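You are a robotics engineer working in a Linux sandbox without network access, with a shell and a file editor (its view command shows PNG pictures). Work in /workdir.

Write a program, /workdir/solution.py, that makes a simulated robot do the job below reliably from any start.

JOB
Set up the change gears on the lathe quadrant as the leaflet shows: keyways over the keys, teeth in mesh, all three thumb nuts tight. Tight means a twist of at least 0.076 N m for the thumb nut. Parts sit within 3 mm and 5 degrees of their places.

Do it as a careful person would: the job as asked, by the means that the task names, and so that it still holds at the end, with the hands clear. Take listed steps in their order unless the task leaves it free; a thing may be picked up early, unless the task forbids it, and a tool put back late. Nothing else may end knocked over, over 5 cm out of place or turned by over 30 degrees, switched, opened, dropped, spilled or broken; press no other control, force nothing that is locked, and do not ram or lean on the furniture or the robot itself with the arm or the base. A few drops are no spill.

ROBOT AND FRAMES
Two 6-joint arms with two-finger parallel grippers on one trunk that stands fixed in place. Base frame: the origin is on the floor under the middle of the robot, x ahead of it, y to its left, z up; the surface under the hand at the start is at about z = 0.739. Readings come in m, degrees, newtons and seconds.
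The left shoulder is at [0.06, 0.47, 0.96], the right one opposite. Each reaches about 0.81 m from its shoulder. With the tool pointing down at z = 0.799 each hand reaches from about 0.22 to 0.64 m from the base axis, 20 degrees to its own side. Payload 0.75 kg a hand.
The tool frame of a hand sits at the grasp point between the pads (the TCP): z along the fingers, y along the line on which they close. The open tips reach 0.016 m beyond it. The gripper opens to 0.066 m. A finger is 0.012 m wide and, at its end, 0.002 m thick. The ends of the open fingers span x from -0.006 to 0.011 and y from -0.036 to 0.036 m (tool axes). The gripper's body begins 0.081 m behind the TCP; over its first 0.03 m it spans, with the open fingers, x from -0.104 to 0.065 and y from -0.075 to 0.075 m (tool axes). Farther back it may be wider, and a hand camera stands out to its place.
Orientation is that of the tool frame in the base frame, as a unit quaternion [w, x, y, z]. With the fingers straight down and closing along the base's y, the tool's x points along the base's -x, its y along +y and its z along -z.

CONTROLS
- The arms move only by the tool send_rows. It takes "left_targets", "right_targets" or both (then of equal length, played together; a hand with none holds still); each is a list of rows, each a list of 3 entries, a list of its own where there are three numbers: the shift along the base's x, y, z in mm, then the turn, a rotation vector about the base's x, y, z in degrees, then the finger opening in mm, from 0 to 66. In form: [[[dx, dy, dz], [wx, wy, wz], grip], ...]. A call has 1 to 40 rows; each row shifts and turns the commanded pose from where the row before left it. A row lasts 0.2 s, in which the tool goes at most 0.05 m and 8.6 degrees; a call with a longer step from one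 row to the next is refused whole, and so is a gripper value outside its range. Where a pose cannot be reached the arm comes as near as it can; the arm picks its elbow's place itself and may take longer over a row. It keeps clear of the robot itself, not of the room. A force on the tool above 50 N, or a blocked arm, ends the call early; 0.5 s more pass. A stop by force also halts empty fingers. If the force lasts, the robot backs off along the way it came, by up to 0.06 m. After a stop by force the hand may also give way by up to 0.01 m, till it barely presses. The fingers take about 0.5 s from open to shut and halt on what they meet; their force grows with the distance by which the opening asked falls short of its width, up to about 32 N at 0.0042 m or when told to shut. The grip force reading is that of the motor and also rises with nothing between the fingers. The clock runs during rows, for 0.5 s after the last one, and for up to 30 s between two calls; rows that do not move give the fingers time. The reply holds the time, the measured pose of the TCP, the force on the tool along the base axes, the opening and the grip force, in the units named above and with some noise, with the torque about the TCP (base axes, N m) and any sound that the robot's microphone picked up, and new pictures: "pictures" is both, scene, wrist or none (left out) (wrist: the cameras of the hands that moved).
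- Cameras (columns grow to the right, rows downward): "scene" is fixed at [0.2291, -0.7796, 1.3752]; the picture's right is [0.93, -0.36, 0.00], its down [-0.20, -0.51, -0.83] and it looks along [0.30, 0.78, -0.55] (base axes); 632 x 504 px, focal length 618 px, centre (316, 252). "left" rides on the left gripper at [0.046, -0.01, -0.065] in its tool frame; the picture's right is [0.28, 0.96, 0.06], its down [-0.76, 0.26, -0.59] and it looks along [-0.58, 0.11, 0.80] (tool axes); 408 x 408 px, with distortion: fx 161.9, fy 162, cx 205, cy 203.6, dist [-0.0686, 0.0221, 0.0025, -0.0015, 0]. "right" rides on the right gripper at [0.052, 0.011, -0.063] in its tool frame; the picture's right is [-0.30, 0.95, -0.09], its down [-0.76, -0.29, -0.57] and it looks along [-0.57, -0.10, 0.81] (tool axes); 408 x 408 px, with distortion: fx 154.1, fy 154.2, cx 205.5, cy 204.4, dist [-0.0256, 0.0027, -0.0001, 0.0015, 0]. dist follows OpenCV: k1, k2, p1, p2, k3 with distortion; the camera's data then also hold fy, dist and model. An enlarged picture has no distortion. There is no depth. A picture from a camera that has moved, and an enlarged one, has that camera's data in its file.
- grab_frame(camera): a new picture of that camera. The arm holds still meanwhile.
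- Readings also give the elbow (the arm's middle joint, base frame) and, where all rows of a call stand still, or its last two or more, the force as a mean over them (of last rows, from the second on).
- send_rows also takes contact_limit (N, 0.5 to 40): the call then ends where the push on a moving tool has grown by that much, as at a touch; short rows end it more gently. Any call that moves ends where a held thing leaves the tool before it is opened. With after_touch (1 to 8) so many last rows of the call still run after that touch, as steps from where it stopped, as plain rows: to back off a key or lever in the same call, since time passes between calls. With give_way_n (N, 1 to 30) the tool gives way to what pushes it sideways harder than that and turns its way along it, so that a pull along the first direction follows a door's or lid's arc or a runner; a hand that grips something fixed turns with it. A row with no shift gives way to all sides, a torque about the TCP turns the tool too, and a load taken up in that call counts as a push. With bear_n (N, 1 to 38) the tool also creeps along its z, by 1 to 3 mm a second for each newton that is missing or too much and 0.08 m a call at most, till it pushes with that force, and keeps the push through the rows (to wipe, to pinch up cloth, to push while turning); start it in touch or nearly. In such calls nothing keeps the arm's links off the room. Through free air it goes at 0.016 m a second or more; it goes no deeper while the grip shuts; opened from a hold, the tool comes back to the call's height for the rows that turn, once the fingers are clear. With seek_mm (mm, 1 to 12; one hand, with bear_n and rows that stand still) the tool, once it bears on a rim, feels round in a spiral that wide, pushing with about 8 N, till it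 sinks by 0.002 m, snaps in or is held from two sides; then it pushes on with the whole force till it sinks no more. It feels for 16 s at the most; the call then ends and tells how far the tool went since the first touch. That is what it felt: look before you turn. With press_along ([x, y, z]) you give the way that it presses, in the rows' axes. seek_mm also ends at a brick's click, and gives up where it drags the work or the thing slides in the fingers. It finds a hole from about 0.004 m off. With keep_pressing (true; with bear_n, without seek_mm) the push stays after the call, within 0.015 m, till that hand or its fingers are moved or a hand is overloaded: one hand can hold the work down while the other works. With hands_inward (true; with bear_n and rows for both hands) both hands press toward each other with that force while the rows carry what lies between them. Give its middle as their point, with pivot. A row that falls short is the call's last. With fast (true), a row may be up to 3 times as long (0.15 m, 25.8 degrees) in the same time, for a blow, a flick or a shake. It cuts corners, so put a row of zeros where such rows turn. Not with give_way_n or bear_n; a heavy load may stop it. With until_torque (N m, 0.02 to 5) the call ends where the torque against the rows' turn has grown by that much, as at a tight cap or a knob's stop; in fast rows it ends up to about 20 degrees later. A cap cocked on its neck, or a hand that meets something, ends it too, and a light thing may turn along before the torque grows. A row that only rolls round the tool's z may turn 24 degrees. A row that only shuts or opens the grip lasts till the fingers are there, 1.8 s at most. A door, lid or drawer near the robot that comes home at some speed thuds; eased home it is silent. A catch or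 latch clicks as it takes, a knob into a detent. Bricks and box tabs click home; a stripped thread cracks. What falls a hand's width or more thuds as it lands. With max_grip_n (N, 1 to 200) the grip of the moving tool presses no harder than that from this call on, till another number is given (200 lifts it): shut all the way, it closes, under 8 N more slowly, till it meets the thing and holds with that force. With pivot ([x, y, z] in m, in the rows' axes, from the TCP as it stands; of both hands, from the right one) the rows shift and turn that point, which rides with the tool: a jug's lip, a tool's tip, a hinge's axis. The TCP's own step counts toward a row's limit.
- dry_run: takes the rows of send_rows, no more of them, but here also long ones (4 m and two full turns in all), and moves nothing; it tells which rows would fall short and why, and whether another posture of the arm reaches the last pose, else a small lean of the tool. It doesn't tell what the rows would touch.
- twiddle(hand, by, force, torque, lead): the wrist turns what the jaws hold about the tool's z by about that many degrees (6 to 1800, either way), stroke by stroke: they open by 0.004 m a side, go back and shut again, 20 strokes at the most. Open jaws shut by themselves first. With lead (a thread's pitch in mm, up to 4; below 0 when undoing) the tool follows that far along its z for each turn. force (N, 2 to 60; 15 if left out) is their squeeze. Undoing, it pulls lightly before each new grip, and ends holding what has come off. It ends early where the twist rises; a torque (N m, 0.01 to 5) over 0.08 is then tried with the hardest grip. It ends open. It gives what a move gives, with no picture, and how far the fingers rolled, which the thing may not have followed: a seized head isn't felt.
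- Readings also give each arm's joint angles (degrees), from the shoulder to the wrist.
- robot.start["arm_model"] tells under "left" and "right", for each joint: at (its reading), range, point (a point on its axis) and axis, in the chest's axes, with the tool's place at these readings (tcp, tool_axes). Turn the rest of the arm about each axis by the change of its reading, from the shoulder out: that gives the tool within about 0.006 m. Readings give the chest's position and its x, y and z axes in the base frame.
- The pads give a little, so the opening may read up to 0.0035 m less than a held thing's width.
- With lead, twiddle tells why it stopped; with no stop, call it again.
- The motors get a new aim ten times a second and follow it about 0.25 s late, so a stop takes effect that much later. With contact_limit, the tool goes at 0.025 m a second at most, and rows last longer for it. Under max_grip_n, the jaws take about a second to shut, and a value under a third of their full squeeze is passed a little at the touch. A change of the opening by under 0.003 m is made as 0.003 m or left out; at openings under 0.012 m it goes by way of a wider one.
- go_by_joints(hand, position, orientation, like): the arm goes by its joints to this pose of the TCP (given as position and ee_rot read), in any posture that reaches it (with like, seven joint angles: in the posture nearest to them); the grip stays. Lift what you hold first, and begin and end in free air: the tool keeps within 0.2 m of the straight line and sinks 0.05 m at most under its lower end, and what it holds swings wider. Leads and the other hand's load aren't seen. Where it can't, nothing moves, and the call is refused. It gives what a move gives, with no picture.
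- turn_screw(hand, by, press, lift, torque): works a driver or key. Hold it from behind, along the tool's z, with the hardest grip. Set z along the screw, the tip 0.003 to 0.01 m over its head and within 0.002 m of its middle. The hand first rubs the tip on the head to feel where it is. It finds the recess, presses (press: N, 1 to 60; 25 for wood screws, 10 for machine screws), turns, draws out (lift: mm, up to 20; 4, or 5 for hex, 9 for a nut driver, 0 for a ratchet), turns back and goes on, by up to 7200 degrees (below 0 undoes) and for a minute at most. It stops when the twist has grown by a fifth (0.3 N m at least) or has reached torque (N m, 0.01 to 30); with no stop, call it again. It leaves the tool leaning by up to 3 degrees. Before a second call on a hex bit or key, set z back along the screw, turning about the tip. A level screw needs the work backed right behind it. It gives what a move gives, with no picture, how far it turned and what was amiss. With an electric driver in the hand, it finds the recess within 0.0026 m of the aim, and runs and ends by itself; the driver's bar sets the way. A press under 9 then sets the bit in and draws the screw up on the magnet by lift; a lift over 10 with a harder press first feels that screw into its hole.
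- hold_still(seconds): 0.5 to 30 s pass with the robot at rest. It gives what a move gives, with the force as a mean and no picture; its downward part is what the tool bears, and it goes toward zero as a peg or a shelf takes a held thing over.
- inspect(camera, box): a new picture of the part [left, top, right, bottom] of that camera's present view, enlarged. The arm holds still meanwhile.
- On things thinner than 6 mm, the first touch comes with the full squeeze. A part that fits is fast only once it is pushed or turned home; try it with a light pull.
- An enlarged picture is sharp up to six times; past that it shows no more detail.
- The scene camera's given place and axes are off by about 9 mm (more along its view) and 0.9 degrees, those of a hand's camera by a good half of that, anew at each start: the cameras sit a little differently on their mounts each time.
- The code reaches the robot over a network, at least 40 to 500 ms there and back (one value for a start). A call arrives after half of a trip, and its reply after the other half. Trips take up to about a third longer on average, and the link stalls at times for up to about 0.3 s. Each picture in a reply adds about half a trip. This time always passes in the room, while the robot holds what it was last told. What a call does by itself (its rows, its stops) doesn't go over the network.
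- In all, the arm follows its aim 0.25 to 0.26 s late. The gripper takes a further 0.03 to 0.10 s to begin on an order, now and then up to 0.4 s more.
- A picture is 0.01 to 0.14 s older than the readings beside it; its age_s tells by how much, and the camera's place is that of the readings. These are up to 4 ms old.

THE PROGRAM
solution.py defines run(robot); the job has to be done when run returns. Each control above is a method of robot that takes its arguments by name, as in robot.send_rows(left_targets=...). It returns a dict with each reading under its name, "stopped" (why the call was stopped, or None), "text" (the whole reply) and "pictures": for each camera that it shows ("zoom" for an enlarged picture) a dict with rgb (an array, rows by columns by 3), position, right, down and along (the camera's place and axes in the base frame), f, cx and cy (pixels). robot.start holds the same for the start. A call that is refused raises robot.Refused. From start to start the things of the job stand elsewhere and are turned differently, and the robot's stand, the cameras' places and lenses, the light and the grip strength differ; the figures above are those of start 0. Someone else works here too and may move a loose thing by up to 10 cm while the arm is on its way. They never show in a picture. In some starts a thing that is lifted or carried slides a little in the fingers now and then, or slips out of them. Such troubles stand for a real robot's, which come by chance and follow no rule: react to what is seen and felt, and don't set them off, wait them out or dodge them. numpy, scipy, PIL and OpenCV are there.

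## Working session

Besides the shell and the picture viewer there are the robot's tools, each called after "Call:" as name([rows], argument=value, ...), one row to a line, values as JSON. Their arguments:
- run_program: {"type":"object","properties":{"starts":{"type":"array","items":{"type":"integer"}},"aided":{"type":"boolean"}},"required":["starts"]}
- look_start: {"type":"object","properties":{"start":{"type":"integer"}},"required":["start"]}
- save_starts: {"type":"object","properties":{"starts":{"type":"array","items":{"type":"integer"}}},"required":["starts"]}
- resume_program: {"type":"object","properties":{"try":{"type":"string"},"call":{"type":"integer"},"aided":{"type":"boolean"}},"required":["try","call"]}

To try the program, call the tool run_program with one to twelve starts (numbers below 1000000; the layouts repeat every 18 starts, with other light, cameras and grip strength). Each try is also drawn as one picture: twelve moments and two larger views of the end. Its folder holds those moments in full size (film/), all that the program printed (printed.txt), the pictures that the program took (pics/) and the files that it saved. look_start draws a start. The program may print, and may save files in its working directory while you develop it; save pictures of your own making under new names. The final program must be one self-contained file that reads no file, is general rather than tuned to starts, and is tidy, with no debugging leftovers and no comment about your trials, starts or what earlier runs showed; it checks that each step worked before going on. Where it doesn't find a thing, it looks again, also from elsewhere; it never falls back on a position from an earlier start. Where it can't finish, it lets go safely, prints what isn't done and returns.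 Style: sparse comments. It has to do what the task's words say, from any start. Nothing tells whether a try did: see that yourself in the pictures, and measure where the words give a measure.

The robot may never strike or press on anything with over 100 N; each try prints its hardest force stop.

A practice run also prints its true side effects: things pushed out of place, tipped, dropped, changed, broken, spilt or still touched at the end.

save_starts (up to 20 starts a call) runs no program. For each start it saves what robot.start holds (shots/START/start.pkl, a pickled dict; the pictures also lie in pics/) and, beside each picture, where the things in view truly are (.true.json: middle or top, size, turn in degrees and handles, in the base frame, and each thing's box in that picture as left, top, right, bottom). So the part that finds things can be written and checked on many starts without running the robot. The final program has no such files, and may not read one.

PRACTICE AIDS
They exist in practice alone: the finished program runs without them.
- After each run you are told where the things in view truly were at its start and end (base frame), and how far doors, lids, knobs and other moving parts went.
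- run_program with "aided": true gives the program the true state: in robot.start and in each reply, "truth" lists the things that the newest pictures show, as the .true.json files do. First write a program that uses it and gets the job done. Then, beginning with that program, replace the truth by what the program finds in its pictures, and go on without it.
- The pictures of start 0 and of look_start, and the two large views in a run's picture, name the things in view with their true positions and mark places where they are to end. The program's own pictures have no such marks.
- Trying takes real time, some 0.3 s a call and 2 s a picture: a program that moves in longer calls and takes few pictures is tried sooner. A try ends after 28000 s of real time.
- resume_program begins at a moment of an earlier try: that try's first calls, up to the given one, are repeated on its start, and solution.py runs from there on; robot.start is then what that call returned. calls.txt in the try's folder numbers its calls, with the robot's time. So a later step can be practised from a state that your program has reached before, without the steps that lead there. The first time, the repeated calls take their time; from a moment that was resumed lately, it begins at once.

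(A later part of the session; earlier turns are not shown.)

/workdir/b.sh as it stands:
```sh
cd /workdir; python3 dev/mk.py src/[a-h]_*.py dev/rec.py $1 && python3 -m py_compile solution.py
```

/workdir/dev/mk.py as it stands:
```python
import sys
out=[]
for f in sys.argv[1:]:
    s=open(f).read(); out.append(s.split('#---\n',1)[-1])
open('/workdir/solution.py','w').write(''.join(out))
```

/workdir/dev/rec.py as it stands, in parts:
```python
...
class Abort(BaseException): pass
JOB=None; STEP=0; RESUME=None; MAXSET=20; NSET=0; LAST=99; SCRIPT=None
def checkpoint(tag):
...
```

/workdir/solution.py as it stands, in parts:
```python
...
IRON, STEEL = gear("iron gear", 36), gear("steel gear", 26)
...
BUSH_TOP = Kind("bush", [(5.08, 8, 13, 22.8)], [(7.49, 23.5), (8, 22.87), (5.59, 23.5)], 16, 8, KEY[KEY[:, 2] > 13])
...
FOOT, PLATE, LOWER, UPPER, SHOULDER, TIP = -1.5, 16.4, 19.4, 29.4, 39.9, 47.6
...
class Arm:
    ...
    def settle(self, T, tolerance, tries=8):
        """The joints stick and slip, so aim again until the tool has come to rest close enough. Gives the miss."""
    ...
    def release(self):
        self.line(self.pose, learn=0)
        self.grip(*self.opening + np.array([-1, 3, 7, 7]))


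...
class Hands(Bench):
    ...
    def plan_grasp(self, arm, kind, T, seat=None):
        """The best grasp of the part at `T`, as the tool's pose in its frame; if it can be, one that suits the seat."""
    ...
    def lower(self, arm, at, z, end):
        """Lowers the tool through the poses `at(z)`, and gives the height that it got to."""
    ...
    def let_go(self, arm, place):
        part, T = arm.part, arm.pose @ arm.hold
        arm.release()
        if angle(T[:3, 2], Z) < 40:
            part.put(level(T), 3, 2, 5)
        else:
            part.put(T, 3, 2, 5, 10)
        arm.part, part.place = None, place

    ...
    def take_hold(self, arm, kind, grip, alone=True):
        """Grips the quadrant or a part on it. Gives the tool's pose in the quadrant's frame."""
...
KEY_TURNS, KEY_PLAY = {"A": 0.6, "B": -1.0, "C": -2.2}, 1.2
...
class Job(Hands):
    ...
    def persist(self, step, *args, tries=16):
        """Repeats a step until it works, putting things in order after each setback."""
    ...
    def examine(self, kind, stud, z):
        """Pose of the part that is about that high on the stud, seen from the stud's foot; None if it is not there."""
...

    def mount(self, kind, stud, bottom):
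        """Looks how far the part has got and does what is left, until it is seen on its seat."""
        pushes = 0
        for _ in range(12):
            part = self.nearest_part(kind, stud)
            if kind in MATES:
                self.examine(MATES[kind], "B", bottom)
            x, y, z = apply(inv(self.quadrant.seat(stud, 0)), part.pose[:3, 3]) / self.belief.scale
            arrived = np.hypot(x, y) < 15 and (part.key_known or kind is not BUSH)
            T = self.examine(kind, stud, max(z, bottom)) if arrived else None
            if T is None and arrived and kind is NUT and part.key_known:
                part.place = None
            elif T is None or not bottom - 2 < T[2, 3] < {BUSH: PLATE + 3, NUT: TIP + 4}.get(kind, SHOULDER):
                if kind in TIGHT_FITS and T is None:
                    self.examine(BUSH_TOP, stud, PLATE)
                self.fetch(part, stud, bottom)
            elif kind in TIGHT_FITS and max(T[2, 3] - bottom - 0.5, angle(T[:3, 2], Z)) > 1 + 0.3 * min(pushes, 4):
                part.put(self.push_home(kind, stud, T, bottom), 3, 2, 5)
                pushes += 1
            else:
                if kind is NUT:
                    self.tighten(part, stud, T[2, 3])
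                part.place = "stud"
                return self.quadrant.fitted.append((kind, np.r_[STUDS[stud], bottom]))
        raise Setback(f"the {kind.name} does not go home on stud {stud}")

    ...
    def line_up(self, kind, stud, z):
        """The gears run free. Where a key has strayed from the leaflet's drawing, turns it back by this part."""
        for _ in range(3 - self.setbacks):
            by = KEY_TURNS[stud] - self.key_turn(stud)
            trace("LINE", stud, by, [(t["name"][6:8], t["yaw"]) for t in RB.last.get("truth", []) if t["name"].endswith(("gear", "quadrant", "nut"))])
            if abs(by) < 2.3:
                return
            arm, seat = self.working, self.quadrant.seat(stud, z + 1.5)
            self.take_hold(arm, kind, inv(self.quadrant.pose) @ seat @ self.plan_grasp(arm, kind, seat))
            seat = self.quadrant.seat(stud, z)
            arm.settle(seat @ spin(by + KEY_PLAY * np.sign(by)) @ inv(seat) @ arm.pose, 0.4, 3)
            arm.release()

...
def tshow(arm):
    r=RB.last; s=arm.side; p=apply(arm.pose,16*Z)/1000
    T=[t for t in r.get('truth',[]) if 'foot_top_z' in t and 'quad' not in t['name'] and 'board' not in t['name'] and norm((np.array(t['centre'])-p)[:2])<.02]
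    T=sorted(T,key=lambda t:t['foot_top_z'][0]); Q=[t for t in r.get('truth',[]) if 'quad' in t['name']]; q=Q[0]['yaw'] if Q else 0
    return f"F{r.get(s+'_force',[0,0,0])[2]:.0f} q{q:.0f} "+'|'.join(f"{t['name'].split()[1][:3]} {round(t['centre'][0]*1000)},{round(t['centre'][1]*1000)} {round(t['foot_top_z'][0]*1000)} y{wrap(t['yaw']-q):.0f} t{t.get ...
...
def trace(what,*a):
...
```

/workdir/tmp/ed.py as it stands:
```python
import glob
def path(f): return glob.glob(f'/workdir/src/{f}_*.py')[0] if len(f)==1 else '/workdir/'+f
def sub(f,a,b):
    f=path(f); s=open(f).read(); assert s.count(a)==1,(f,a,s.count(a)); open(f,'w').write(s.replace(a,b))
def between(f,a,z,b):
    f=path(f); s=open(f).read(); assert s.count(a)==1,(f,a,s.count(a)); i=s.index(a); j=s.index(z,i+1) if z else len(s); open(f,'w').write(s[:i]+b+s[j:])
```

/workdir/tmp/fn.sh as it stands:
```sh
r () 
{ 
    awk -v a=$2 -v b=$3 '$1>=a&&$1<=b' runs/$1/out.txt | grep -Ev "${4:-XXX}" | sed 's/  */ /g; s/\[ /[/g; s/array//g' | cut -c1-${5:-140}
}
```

```bash
cd /workdir/tmp; rm -rf src_054; cp -r ../src src_054; cat > e_1.py <<'E'
from ed import *
sub('h','''    def mount(self, kind, stud, bottom):
        """Looks how far the part has got and does what is left, until it is seen on its seat."""
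        pushes = 0
''','''    def seize(self, kind, stud, z):
        """Grips a part that sits on its stud. Gives the arm and the tool's pose as seen from the seat."""
        arm, seat = self.working, self.quadrant.seat(stud, z + 1.5)
        self.take_hold(arm, kind, inv(self.quadrant.pose) @ seat @ self.plan_grasp(arm, kind, seat))
        return arm, inv(self.quadrant.seat(stud, z)) @ arm.pose

    def remesh(self):
        """Tells whether the steel gear had meshed a tooth off the leaflet's drawing, and if so sets it over."""
        self.examine(BUSH_TOP, "B", PLATE)
        off = sum(kind.teeth * (self.keys[stud] - KEY_TURNS[stud]) for kind, stud in ((STEEL, "A"), (IRON, "B")))
        by = -round(off / 360) * 360 / STEEL.teeth
        trace("REMESH", off, by)
        if by:
            arm, grip = self.seize(STEEL, "A", LOWER)
            for turn in (0, by):
                arm.settle(self.quadrant.seat("A", UPPER + 2.5, turn) @ grip, 0.6, 4)
                trace("lifted", tshow(arm))
            self.lower(arm, lambda z: self.quadrant.seat("A", z, by) @ grip, UPPER + 2.5, LOWER - 3)
            arm.release()
        return bool(by)

    def mount(self, kind, stud, bottom):
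        """Looks how far the part has got and does what is left, until it is seen on its seat."""
        pushes = shifts = 0
''')
sub('h','''                pushes += 1
''','''                pushes += 1
            elif kind is STEEL and shifts + self.setbacks < 3 and self.remesh():
                shifts += 1
''')
between('h','''            arm, seat = self.working, self.quadrant.seat(stud, z + 1.5)
            self.take_hold''','''            arm.release()

    def steps''','''            arm, grip = self.seize(kind, stud, z)
            arm.settle(self.quadrant.seat(stud, z, by + KEY_PLAY * np.sign(by)) @ grip, 0.4, 3)
''')
E
python3 e_1.py; cd ..; sh b.sh; cat > tmp/res2.txt <<'E'
RESUME={82:('054_start82',540),71:('054_start71',493),81:('054_start81',374)}[START]
if START==81: RESUME=('054_start81',int([l for l in open('/workdir/runs/054_start81/out.txt') if ' CK 6 ' in l][0].split()[0]))
def SCRIPT(J):
    if START!=81:
        J.quadrant.fitted.pop(); [p for p in J.parts if p.kind is STEEL][0].place='table'
    for step in J.steps()[6:7] if START==81 else J.steps()[7:11]: J.persist(*step)
E
cat tmp/res2.txt >> solution.py; grep " CK 6 " runs/054_start81/out.txt
```

```text
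371 CK 6 mount iron gear B 19.4
```

Call:
resume_program(try="054_start82", call=540, aided=true)

```text
start 82: the program ran to its end; ended at 1345 s after 274 calls; force stops 0; side effects: none; picture: runs/055_start82/film.png
truly, at the start (base frame, m): lathe quadrant middle [0.541, 0.028, 0.759], turned -73.0 degrees; keyed bush middle [0.437, 0.255, 0.746], turned -109.0 degrees; keyed bush middle [0.492, 0.33, 0.757], turned -41.0 degrees; keyed bush middle [0.515, 0.265, 0.757], turned 43.0 degrees; small steel gear middle [0.676, 0.377, 0.758], turned -78.0 degrees; large iron gear middle [0.629, -0.31, 0.758], turned 101.0 degrees; small brass gear middle [0.617, -0.216, 0.758], turned -49.0 degrees; large fibre gear middle [0.666, 0.283, 0.758], turned -90.0 degrees; gear spacer middle [0.596, 0.339, 0.758], turned -104.0 degrees; gear spacer middle [0.548, -0.272, 0.758], turned -173.0 degrees; thumb nut middle [0.462, -0.243, 0.753], turned 45.0 degrees; thumb nut middle [0.433, -0.069, 0.741], turned 173.0 degrees; thumb nut middle [0.428, -0.165, 0.746], turned -168.0 degrees; gear parts board middle [0.557, -0.271, 0.745], turned -83.0 degrees; gear parts board middle [0.605, 0.338, 0.745], turned -96.0 degrees
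truly, at the end (base frame, m): lathe quadrant middle [0.301, -0.032, 0.759], turned -68.0 degrees; keyed bush middle [0.269, 0.041, 0.765], turned -100.0 degrees; keyed bush middle [0.297, -0.043, 0.765], turned -61.0 degrees; keyed bush middle [0.302, 0.005, 0.765], turned -68.0 degrees; small steel gear middle [0.269, 0.041, 0.761], turned -99.0 degrees; large iron gear middle [0.302, 0.004, 0.761], turned -67.0 degrees; small brass gear middle [0.302, 0.004, 0.771], turned -70.0 degrees; large fibre gear middle [0.666, 0.283, 0.758], turned -90.0 degrees; gear spacer middle [0.595, 0.339, 0.758], turned -104.0 degrees; gear spacer middle [0.297, -0.044, 0.761], turned -61.0 degrees; thumb nut middle [0.462, -0.243, 0.753], turned 45.0 degrees; thumb nut middle [0.353, -0.343, 0.741], turned 145.0 degrees; thumb nut middle [0.322, -0.271, 0.741], turned 84.0 degrees; gear parts board middle [0.558, -0.271, 0.745], turned -83.0 degrees; gear parts board middle [0.605, 0.338, 0.745], turned -96.0 degrees
truly, parts that move: brown postal box left front ear turns from 90 (shut) to 0 (open) degrees: 0 at the start, 0 to 0 on the way, 0 at the end; brown postal box left side turns from 90 (shut) to 0 (open) degrees: 0 at the start, 0 to 0 on the way, 0 at the end; brown postal box left back ear turns from 90 (shut) to 0 (open) degrees: 0 at the start, 0 to 0 on the way, 0 at the end
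```

```bash
cd /workdir; . tmp/fn.sh; r 055_start82 540 700 "look|hold|keyed|measure|press" 170 | head -70
```

```text
544 EXAMINE iron gear B [-0.4 -0.2 20.6 -0.2 0. -2.8] F0 q-68 bus 302,5 753 y7 t0|iro 302,5 756 y8 t0
547 EXAMINE steel gear A [-0.2 -0.1 19.9 0.2 0. 1.9] F0 q-68 bus 269,41 753 y1 t0|ste 269,41 756 y2 t0
550 EXAMINE bush B [-0.8 -0.3 17.5 -0.1 0.7 6.8] F0 q-68 bus 302,5 753 y7 t0|iro 302,5 756 y8 t0
550 REMESH 315.24 -13.85
550 plan steel gear left 30.01 [(0, 0.79, -4)]
558 close_in [0.2 0.2 -1.2 0.2 -0.2 -0.1]
560 lifted F-7 q-68 bus 270,41 764 y2 t0|ste 269,41 767 y3 t0
562 lifted F-3 q-68 bus 269,41 765 y-12 t0|ste 269,41 768 y-11 t0
563 lower 28.40 [-0.1 -0.2 1.2 -0.1 0.1 0.1]
564 lower 24.90 [-0.2 0.1 0.7 -0.1 -0.2 0.1]
565 lower 21.40 [-0.3 -0.1 0.9 0.1 0. 0.1]
566 lower 17.90 [-0.1 0.1 1.3 -0.1 -0.2 0.1]
567 lower 16.40 [-0.1 0.1 2.9 -0.1 -0.2 0.1]
575 EXAMINE iron gear B [-0.3 -0.1 20.4 0.1 -0. 7.3] F0 q-68 bus 302,5 753 y7 t0|iro 302,5 756 y8 t0
578 EXAMINE steel gear A [-0.5 0. 20. 0.2 -0.1 2.6] F0 q-68 bus 270,41 753 y-12 t0|ste 270,41 756 y-11 t0
581 EXAMINE bush B [-0.8 -0.5 17.6 -0.3 0.6 7. ] F0 q-68 bus 302,5 753 y7 t0|iro 302,5 756 y8 t0
581 REMESH 341.87 -13.85
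581 plan steel gear left 30.01 [(0, 0.79, -4)]
593 close_in [0.3 -0.4 0.8 0.2 -0. 0. ]
596 lifted F-6 q-68 bus 269,41 765 y-12 t0|ste 269,41 768 y-11 t0
597 lifted F-1 q-68 bus 270,41 766 y-26 t0|ste 270,41 769 y-25 t0
598 lower 28.40 [-0.1 -0.3 1.3 -0.1 -0. 0.3]
599 lower 24.90 [-0.3 -0.1 0.9 -0.1 -0.2 0.2]
600 lower 21.40 [-0.1 -0.1 0.3 -0.1 0.2 0.1]
601 lower 17.90 [-0.1 -0.1 1.5 -0.2 -0.1 -0.1]
602 lower 16.40 [-0.2 -0.2 3.1 -0.1 -0.2 0.3]
610 EXAMINE iron gear B [-0.3 -0.2 20.4 -0.1 -0. 7.3] F0 q-68 bus 302,5 753 y7 t0|iro 302,5 756 y8 t0
613 EXAMINE steel gear A [-0.4 0.1 20. 0.3 -0.1 3.3] F0 q-68 bus 270,41 753 y-25 t0|ste 270,41 756 y-24 t0
616 EXAMINE bush B [-0.8 -0.4 17.5 -0.2 0.6 6.8] F0 q-68 bus 302,5 753 y7 t0|iro 302,5 756 y8 t0
616 REMESH 353.69 -13.85
616 plan steel gear left 30.01 [(0, 0.79, -4)]
626 close_in [-0.6 0.1 0.7 -0. 0.1 0. ]
629 lifted F-6 q-68 bus 269,41 764 y-25 t0|ste 269,41 767 y-24 t0
630 lifted F-4 q-68 bus 269,41 765 y-39 t0|ste 269,41 768 y-38 t0
631 lower 28.40 [-0.1 0. 0.4 -0.1 0. -0.1]
632 lower 24.90 [0.1 -0.2 0.1 -0. 0.1 -0.1]
633 lower 21.40 [0.2 0.3 -0.3 -0.2 -0.2 0.4]
634 lower 17.90 [0.1 -0.1 1.5 0.2 0.2 0.1]
635 lower 16.40 [0.2 -0.2 3. 0.3 -0. -0.1]
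643 EXAMINE iron gear B [-0.3 -0.1 20.6 -0. 0. 7.1] F0 q-68 bus 302,5 753 y7 t0|iro 302,5 756 y7 t0
646 EXAMINE steel gear A [-0.4 0.2 19.6 0.1 -0.1 3.2] F0 q-68 bus 270,41 753 y-39 t0|ste 270,41 756 y-38 t0
649 EXAMINE bush C [-0.6 -0.1 17.4 -0.2 0.8 -2.7] F0 q-68 bus 297,-43 753 y-3 t0
652 plan spacer right 0.37 [(0, 0.88, 30), (0, 0.81, -34)]
665 close_in [-0.1 0.1 -0.4 -0.2 0.2 0.1]
666 clasp 25.50 26.77
676 lower 39.70 [-0.1 0.3 -0.7 0.1 -0.1 -0.1]
677 lower 36.20 [-0.1 0.5 2.8 0.1 -0.1 -0.1]
678 lower 32.70 [-0.1 0.3 6.2 0.1 -0.1 -0.1]
678 thread spacer C 0 38.93 19.40 F11 q-68 bus 297,-43 753 y-3 t0|spa 297,-42 776 y-2 t0
679 coax 0.70 [0.2 0.4 -0.7 0. 0. 0.1]
680 coax 1.00 [-0.1 -0.4 -2.1 -0.1 0.1 0.1]
683 engaged 37.00 0.19
684 lower 33.30 [0.2 0.3 3.7 -0.1 0.2 -0.1]
691 EXAMINE spacer C [-0.1 0.1 37.3 -0.3 -0.1 -1.8] F0 q-68 bus 297,-43 753 y-2 t0|spa 297,-42 774 y-2 t0
698 lower 37.82 [0. 0.8 -0.2 -0. -0. 0.1]
699 lower 34.32 [0. 0.7 2.8 -0. -0. 0.1]
700 lower 30.82 [0. 0.8 6.3 -0. -0. 0.1]
```

```bash
cd /workdir/tmp; cat > e_1.py <<'E'
from ed import *
between('h','''        self.examine(BUSH_TOP, "B", PLATE)
        off =''','''        trace("REMESH"''','''        off = 0
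        for kind, stud in ((IRON, "B"), (STEEL, "A")):
            self.examine(BUSH_TOP, stud, PLATE)
            off += kind.teeth * (self.keys[stud] - KEY_TURNS[stud]) / 360
        by = -round(off) * 360 / STEEL.teeth
''')
sub('h','''UPPER + 2.5, LOWER - 3)
''','''UPPER + 2.5, LOWER - 3)
            self.keys["A"] += by
''')
sub('h','pushes = shifts = 0','pushes = 0')
sub('h','''            elif kind is STEEL and shifts + self.setbacks < 3 and self.remesh():
                shifts += 1
            else:
''','''            elif not (kind is STEEL and self.setbacks < 3 and self.remesh()):
''')
E
python3 e_1.py; cd ..; sh b.sh; sed -i 's/J.steps()\[7:11\]/J.steps()[7:8]/' tmp/res2.txt; cat tmp/res2.txt >> solution.py; sed -n '/def seize/,/def wind/p' src/h_job.py
```

```text
    def seize(self, kind, stud, z):
        """Grips a part that sits on its stud. Gives the arm and the tool's pose as seen from the seat."""
        arm, seat = self.working, self.quadrant.seat(stud, z + 1.5)
        self.take_hold(arm, kind, inv(self.quadrant.pose) @ seat @ self.plan_grasp(arm, kind, seat))
        return arm, inv(self.quadrant.seat(stud, z)) @ arm.pose

    def remesh(self):
        """Tells whether the steel gear had meshed a tooth off the leaflet's drawing, and if so sets it over."""
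        off = 0
        for kind, stud in ((IRON, "B"), (STEEL, "A")):
            self.examine(BUSH_TOP, stud, PLATE)
            off += kind.teeth * (self.keys[stud] - KEY_TURNS[stud]) / 360
        by = -round(off) * 360 / STEEL.teeth
        trace("REMESH", off, by)
        if by:
            arm, grip = self.seize(STEEL, "A", LOWER)
            for turn in (0, by):
                arm.settle(self.quadrant.seat("A", UPPER + 2.5, turn) @ grip, 0.6, 4)
                trace("lifted", tshow(arm))
            self.lower(arm, lambda z: self.quadrant.seat("A", z, by) @ grip, UPPER + 2.5, LOWER - 3)
            self.keys["A"] += by
            arm.release()
        return bool(by)

    def mount(self, kind, stud, bottom):
        """Looks how far the part has got and does what is left, until it is seen on its seat."""
        pushes = 0
        for _ in range(12):
            part = self.nearest_part(kind, stud)
            if kind in MATES:
                self.examine(MATES[kind], "B", bottom)
            x, y, z = apply(inv(self.quadrant.seat(stud, 0)), part.pose[:3, 3]) / self.belief.scale
            arrived = np.hypot(x, y) < 15 and (part.key_known or kind is not BUSH)
            T = self.examine(kind, stud, max(z, bottom)) if arrived else None
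            if T is None and arrived and kind is NUT and part.key_known:
                part.place = None
            elif T is None or not bottom - 2 < T[2, 3] < {BUSH: PLATE + 3, NUT: TIP + 4}.get(kind, SHOULDER):
                if kind in TIGHT_FITS and T is None:
                    self.examine(BUSH_TOP, stud, PLATE)
                self.fetch(part, stud, bottom)
            elif kind in TIGHT_FITS and max(T[2, 3] - bottom - 0.5, angle(T[:3, 2], Z)) > 1 + 0.3 * min(pushes, 4):
                part.put(self.push_home(kind, stud, T, bottom), 3, 2, 5)
                pushes += 1
            elif not (kind is STEEL and self.setbacks < 3 and self.remesh()):
                if kind is NUT:
                    self.tighten(part, stud, T[2, 3])
                part.place = "stud"
                return self.quadrant.fitted.append((kind, np.r_[STUDS[stud], bottom]))
        raise Setback(f"the {kind.name} does not go home on stud {stud}")

    def wind(self, arm, step, idle):
```

Call:
resume_program(try="054_start82", call=540, aided=true)

```text
start 82: the program ran to its end; ended at 997 s after 48 calls; force stops 0; side effects: none; picture: runs/056_start82/film.png
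truly, at the start (base frame, m): lathe quadrant middle [0.541, 0.028, 0.759], turned -73.0 degrees; keyed bush middle [0.437, 0.255, 0.746], turned -109.0 degrees; keyed bush middle [0.492, 0.33, 0.757], turned -41.0 degrees; keyed bush middle [0.515, 0.265, 0.757], turned 43.0 degrees; small steel gear middle [0.676, 0.377, 0.758], turned -78.0 degrees; large iron gear middle [0.629, -0.31, 0.758], turned 101.0 degrees; small brass gear middle [0.617, -0.216, 0.758], turned -49.0 degrees; large fibre gear middle [0.666, 0.283, 0.758], turned -90.0 degrees; gear spacer middle [0.596, 0.339, 0.758], turned -104.0 degrees; gear spacer middle [0.548, -0.272, 0.758], turned -173.0 degrees; thumb nut middle [0.462, -0.243, 0.753], turned 45.0 degrees; thumb nut middle [0.433, -0.069, 0.741], turned 173.0 degrees; thumb nut middle [0.428, -0.165, 0.746], turned -168.0 degrees; gear parts board middle [0.557, -0.271, 0.745], turned -83.0 degrees; gear parts board middle [0.605, 0.338, 0.745], turned -96.0 degrees
truly, at the end (base frame, m): lathe quadrant middle [0.301, -0.031, 0.759], turned -68.0 degrees; keyed bush middle [0.269, 0.041, 0.765], turned -81.0 degrees; keyed bush middle [0.297, -0.043, 0.765], turned -71.0 degrees; keyed bush middle [0.302, 0.005, 0.765], turned -61.0 degrees; small steel gear middle [0.269, 0.041, 0.761], turned -80.0 degrees; large iron gear middle [0.302, 0.005, 0.761], turned -60.0 degrees; small brass gear middle [0.618, -0.216, 0.758], turned -49.0 degrees; large fibre gear middle [0.666, 0.283, 0.758], turned -90.0 degrees; gear spacer middle [0.595, 0.339, 0.758], turned -104.0 degrees; gear spacer middle [0.548, -0.272, 0.758], turned -173.0 degrees; thumb nut middle [0.462, -0.243, 0.753], turned 45.0 degrees; thumb nut middle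 [0.353, -0.343, 0.741], turned 145.0 degrees; thumb nut middle [0.322, -0.271, 0.741], turned 84.0 degrees; brown postal box left front ear middle [0.207, -0.685, 0.735], turned to 0.0 degrees (shut 90.0, open 0.0); brown postal box left side middle [0.298, -0.691, 0.735], turned to 0.0 degrees (shut 90.0, open 0.0); brown postal box left back ear middle [0.388, -0.696, 0.735], turned to 0.0 degrees (shut 90.0, open 0.0)
truly, parts that move: brown postal box left front ear turns from 90 (shut) to 0 (open) degrees: 0 at the start, 0 to 0 on the way, 0 at the end; brown postal box left side turns from 90 (shut) to 0 (open) degrees: 0 at the start, 0 to 0 on the way, 0 at the end; brown postal box left back ear turns from 90 (shut) to 0 (open) degrees: 0 at the start, 0 to 0 on the way, 0 at the end
```

```bash
cd /workdir; sed -i 's/MAXSET=20/MAXSET=40/' dev/rec.py; sh b.sh; tail -3 solution.py
```

```text
        say('DONE')
    except (Exception,Abort): say('CRASH',traceback.format_exc()[-900:]); JOB.stand_clear()
    say('time',time.time()-t0)
```

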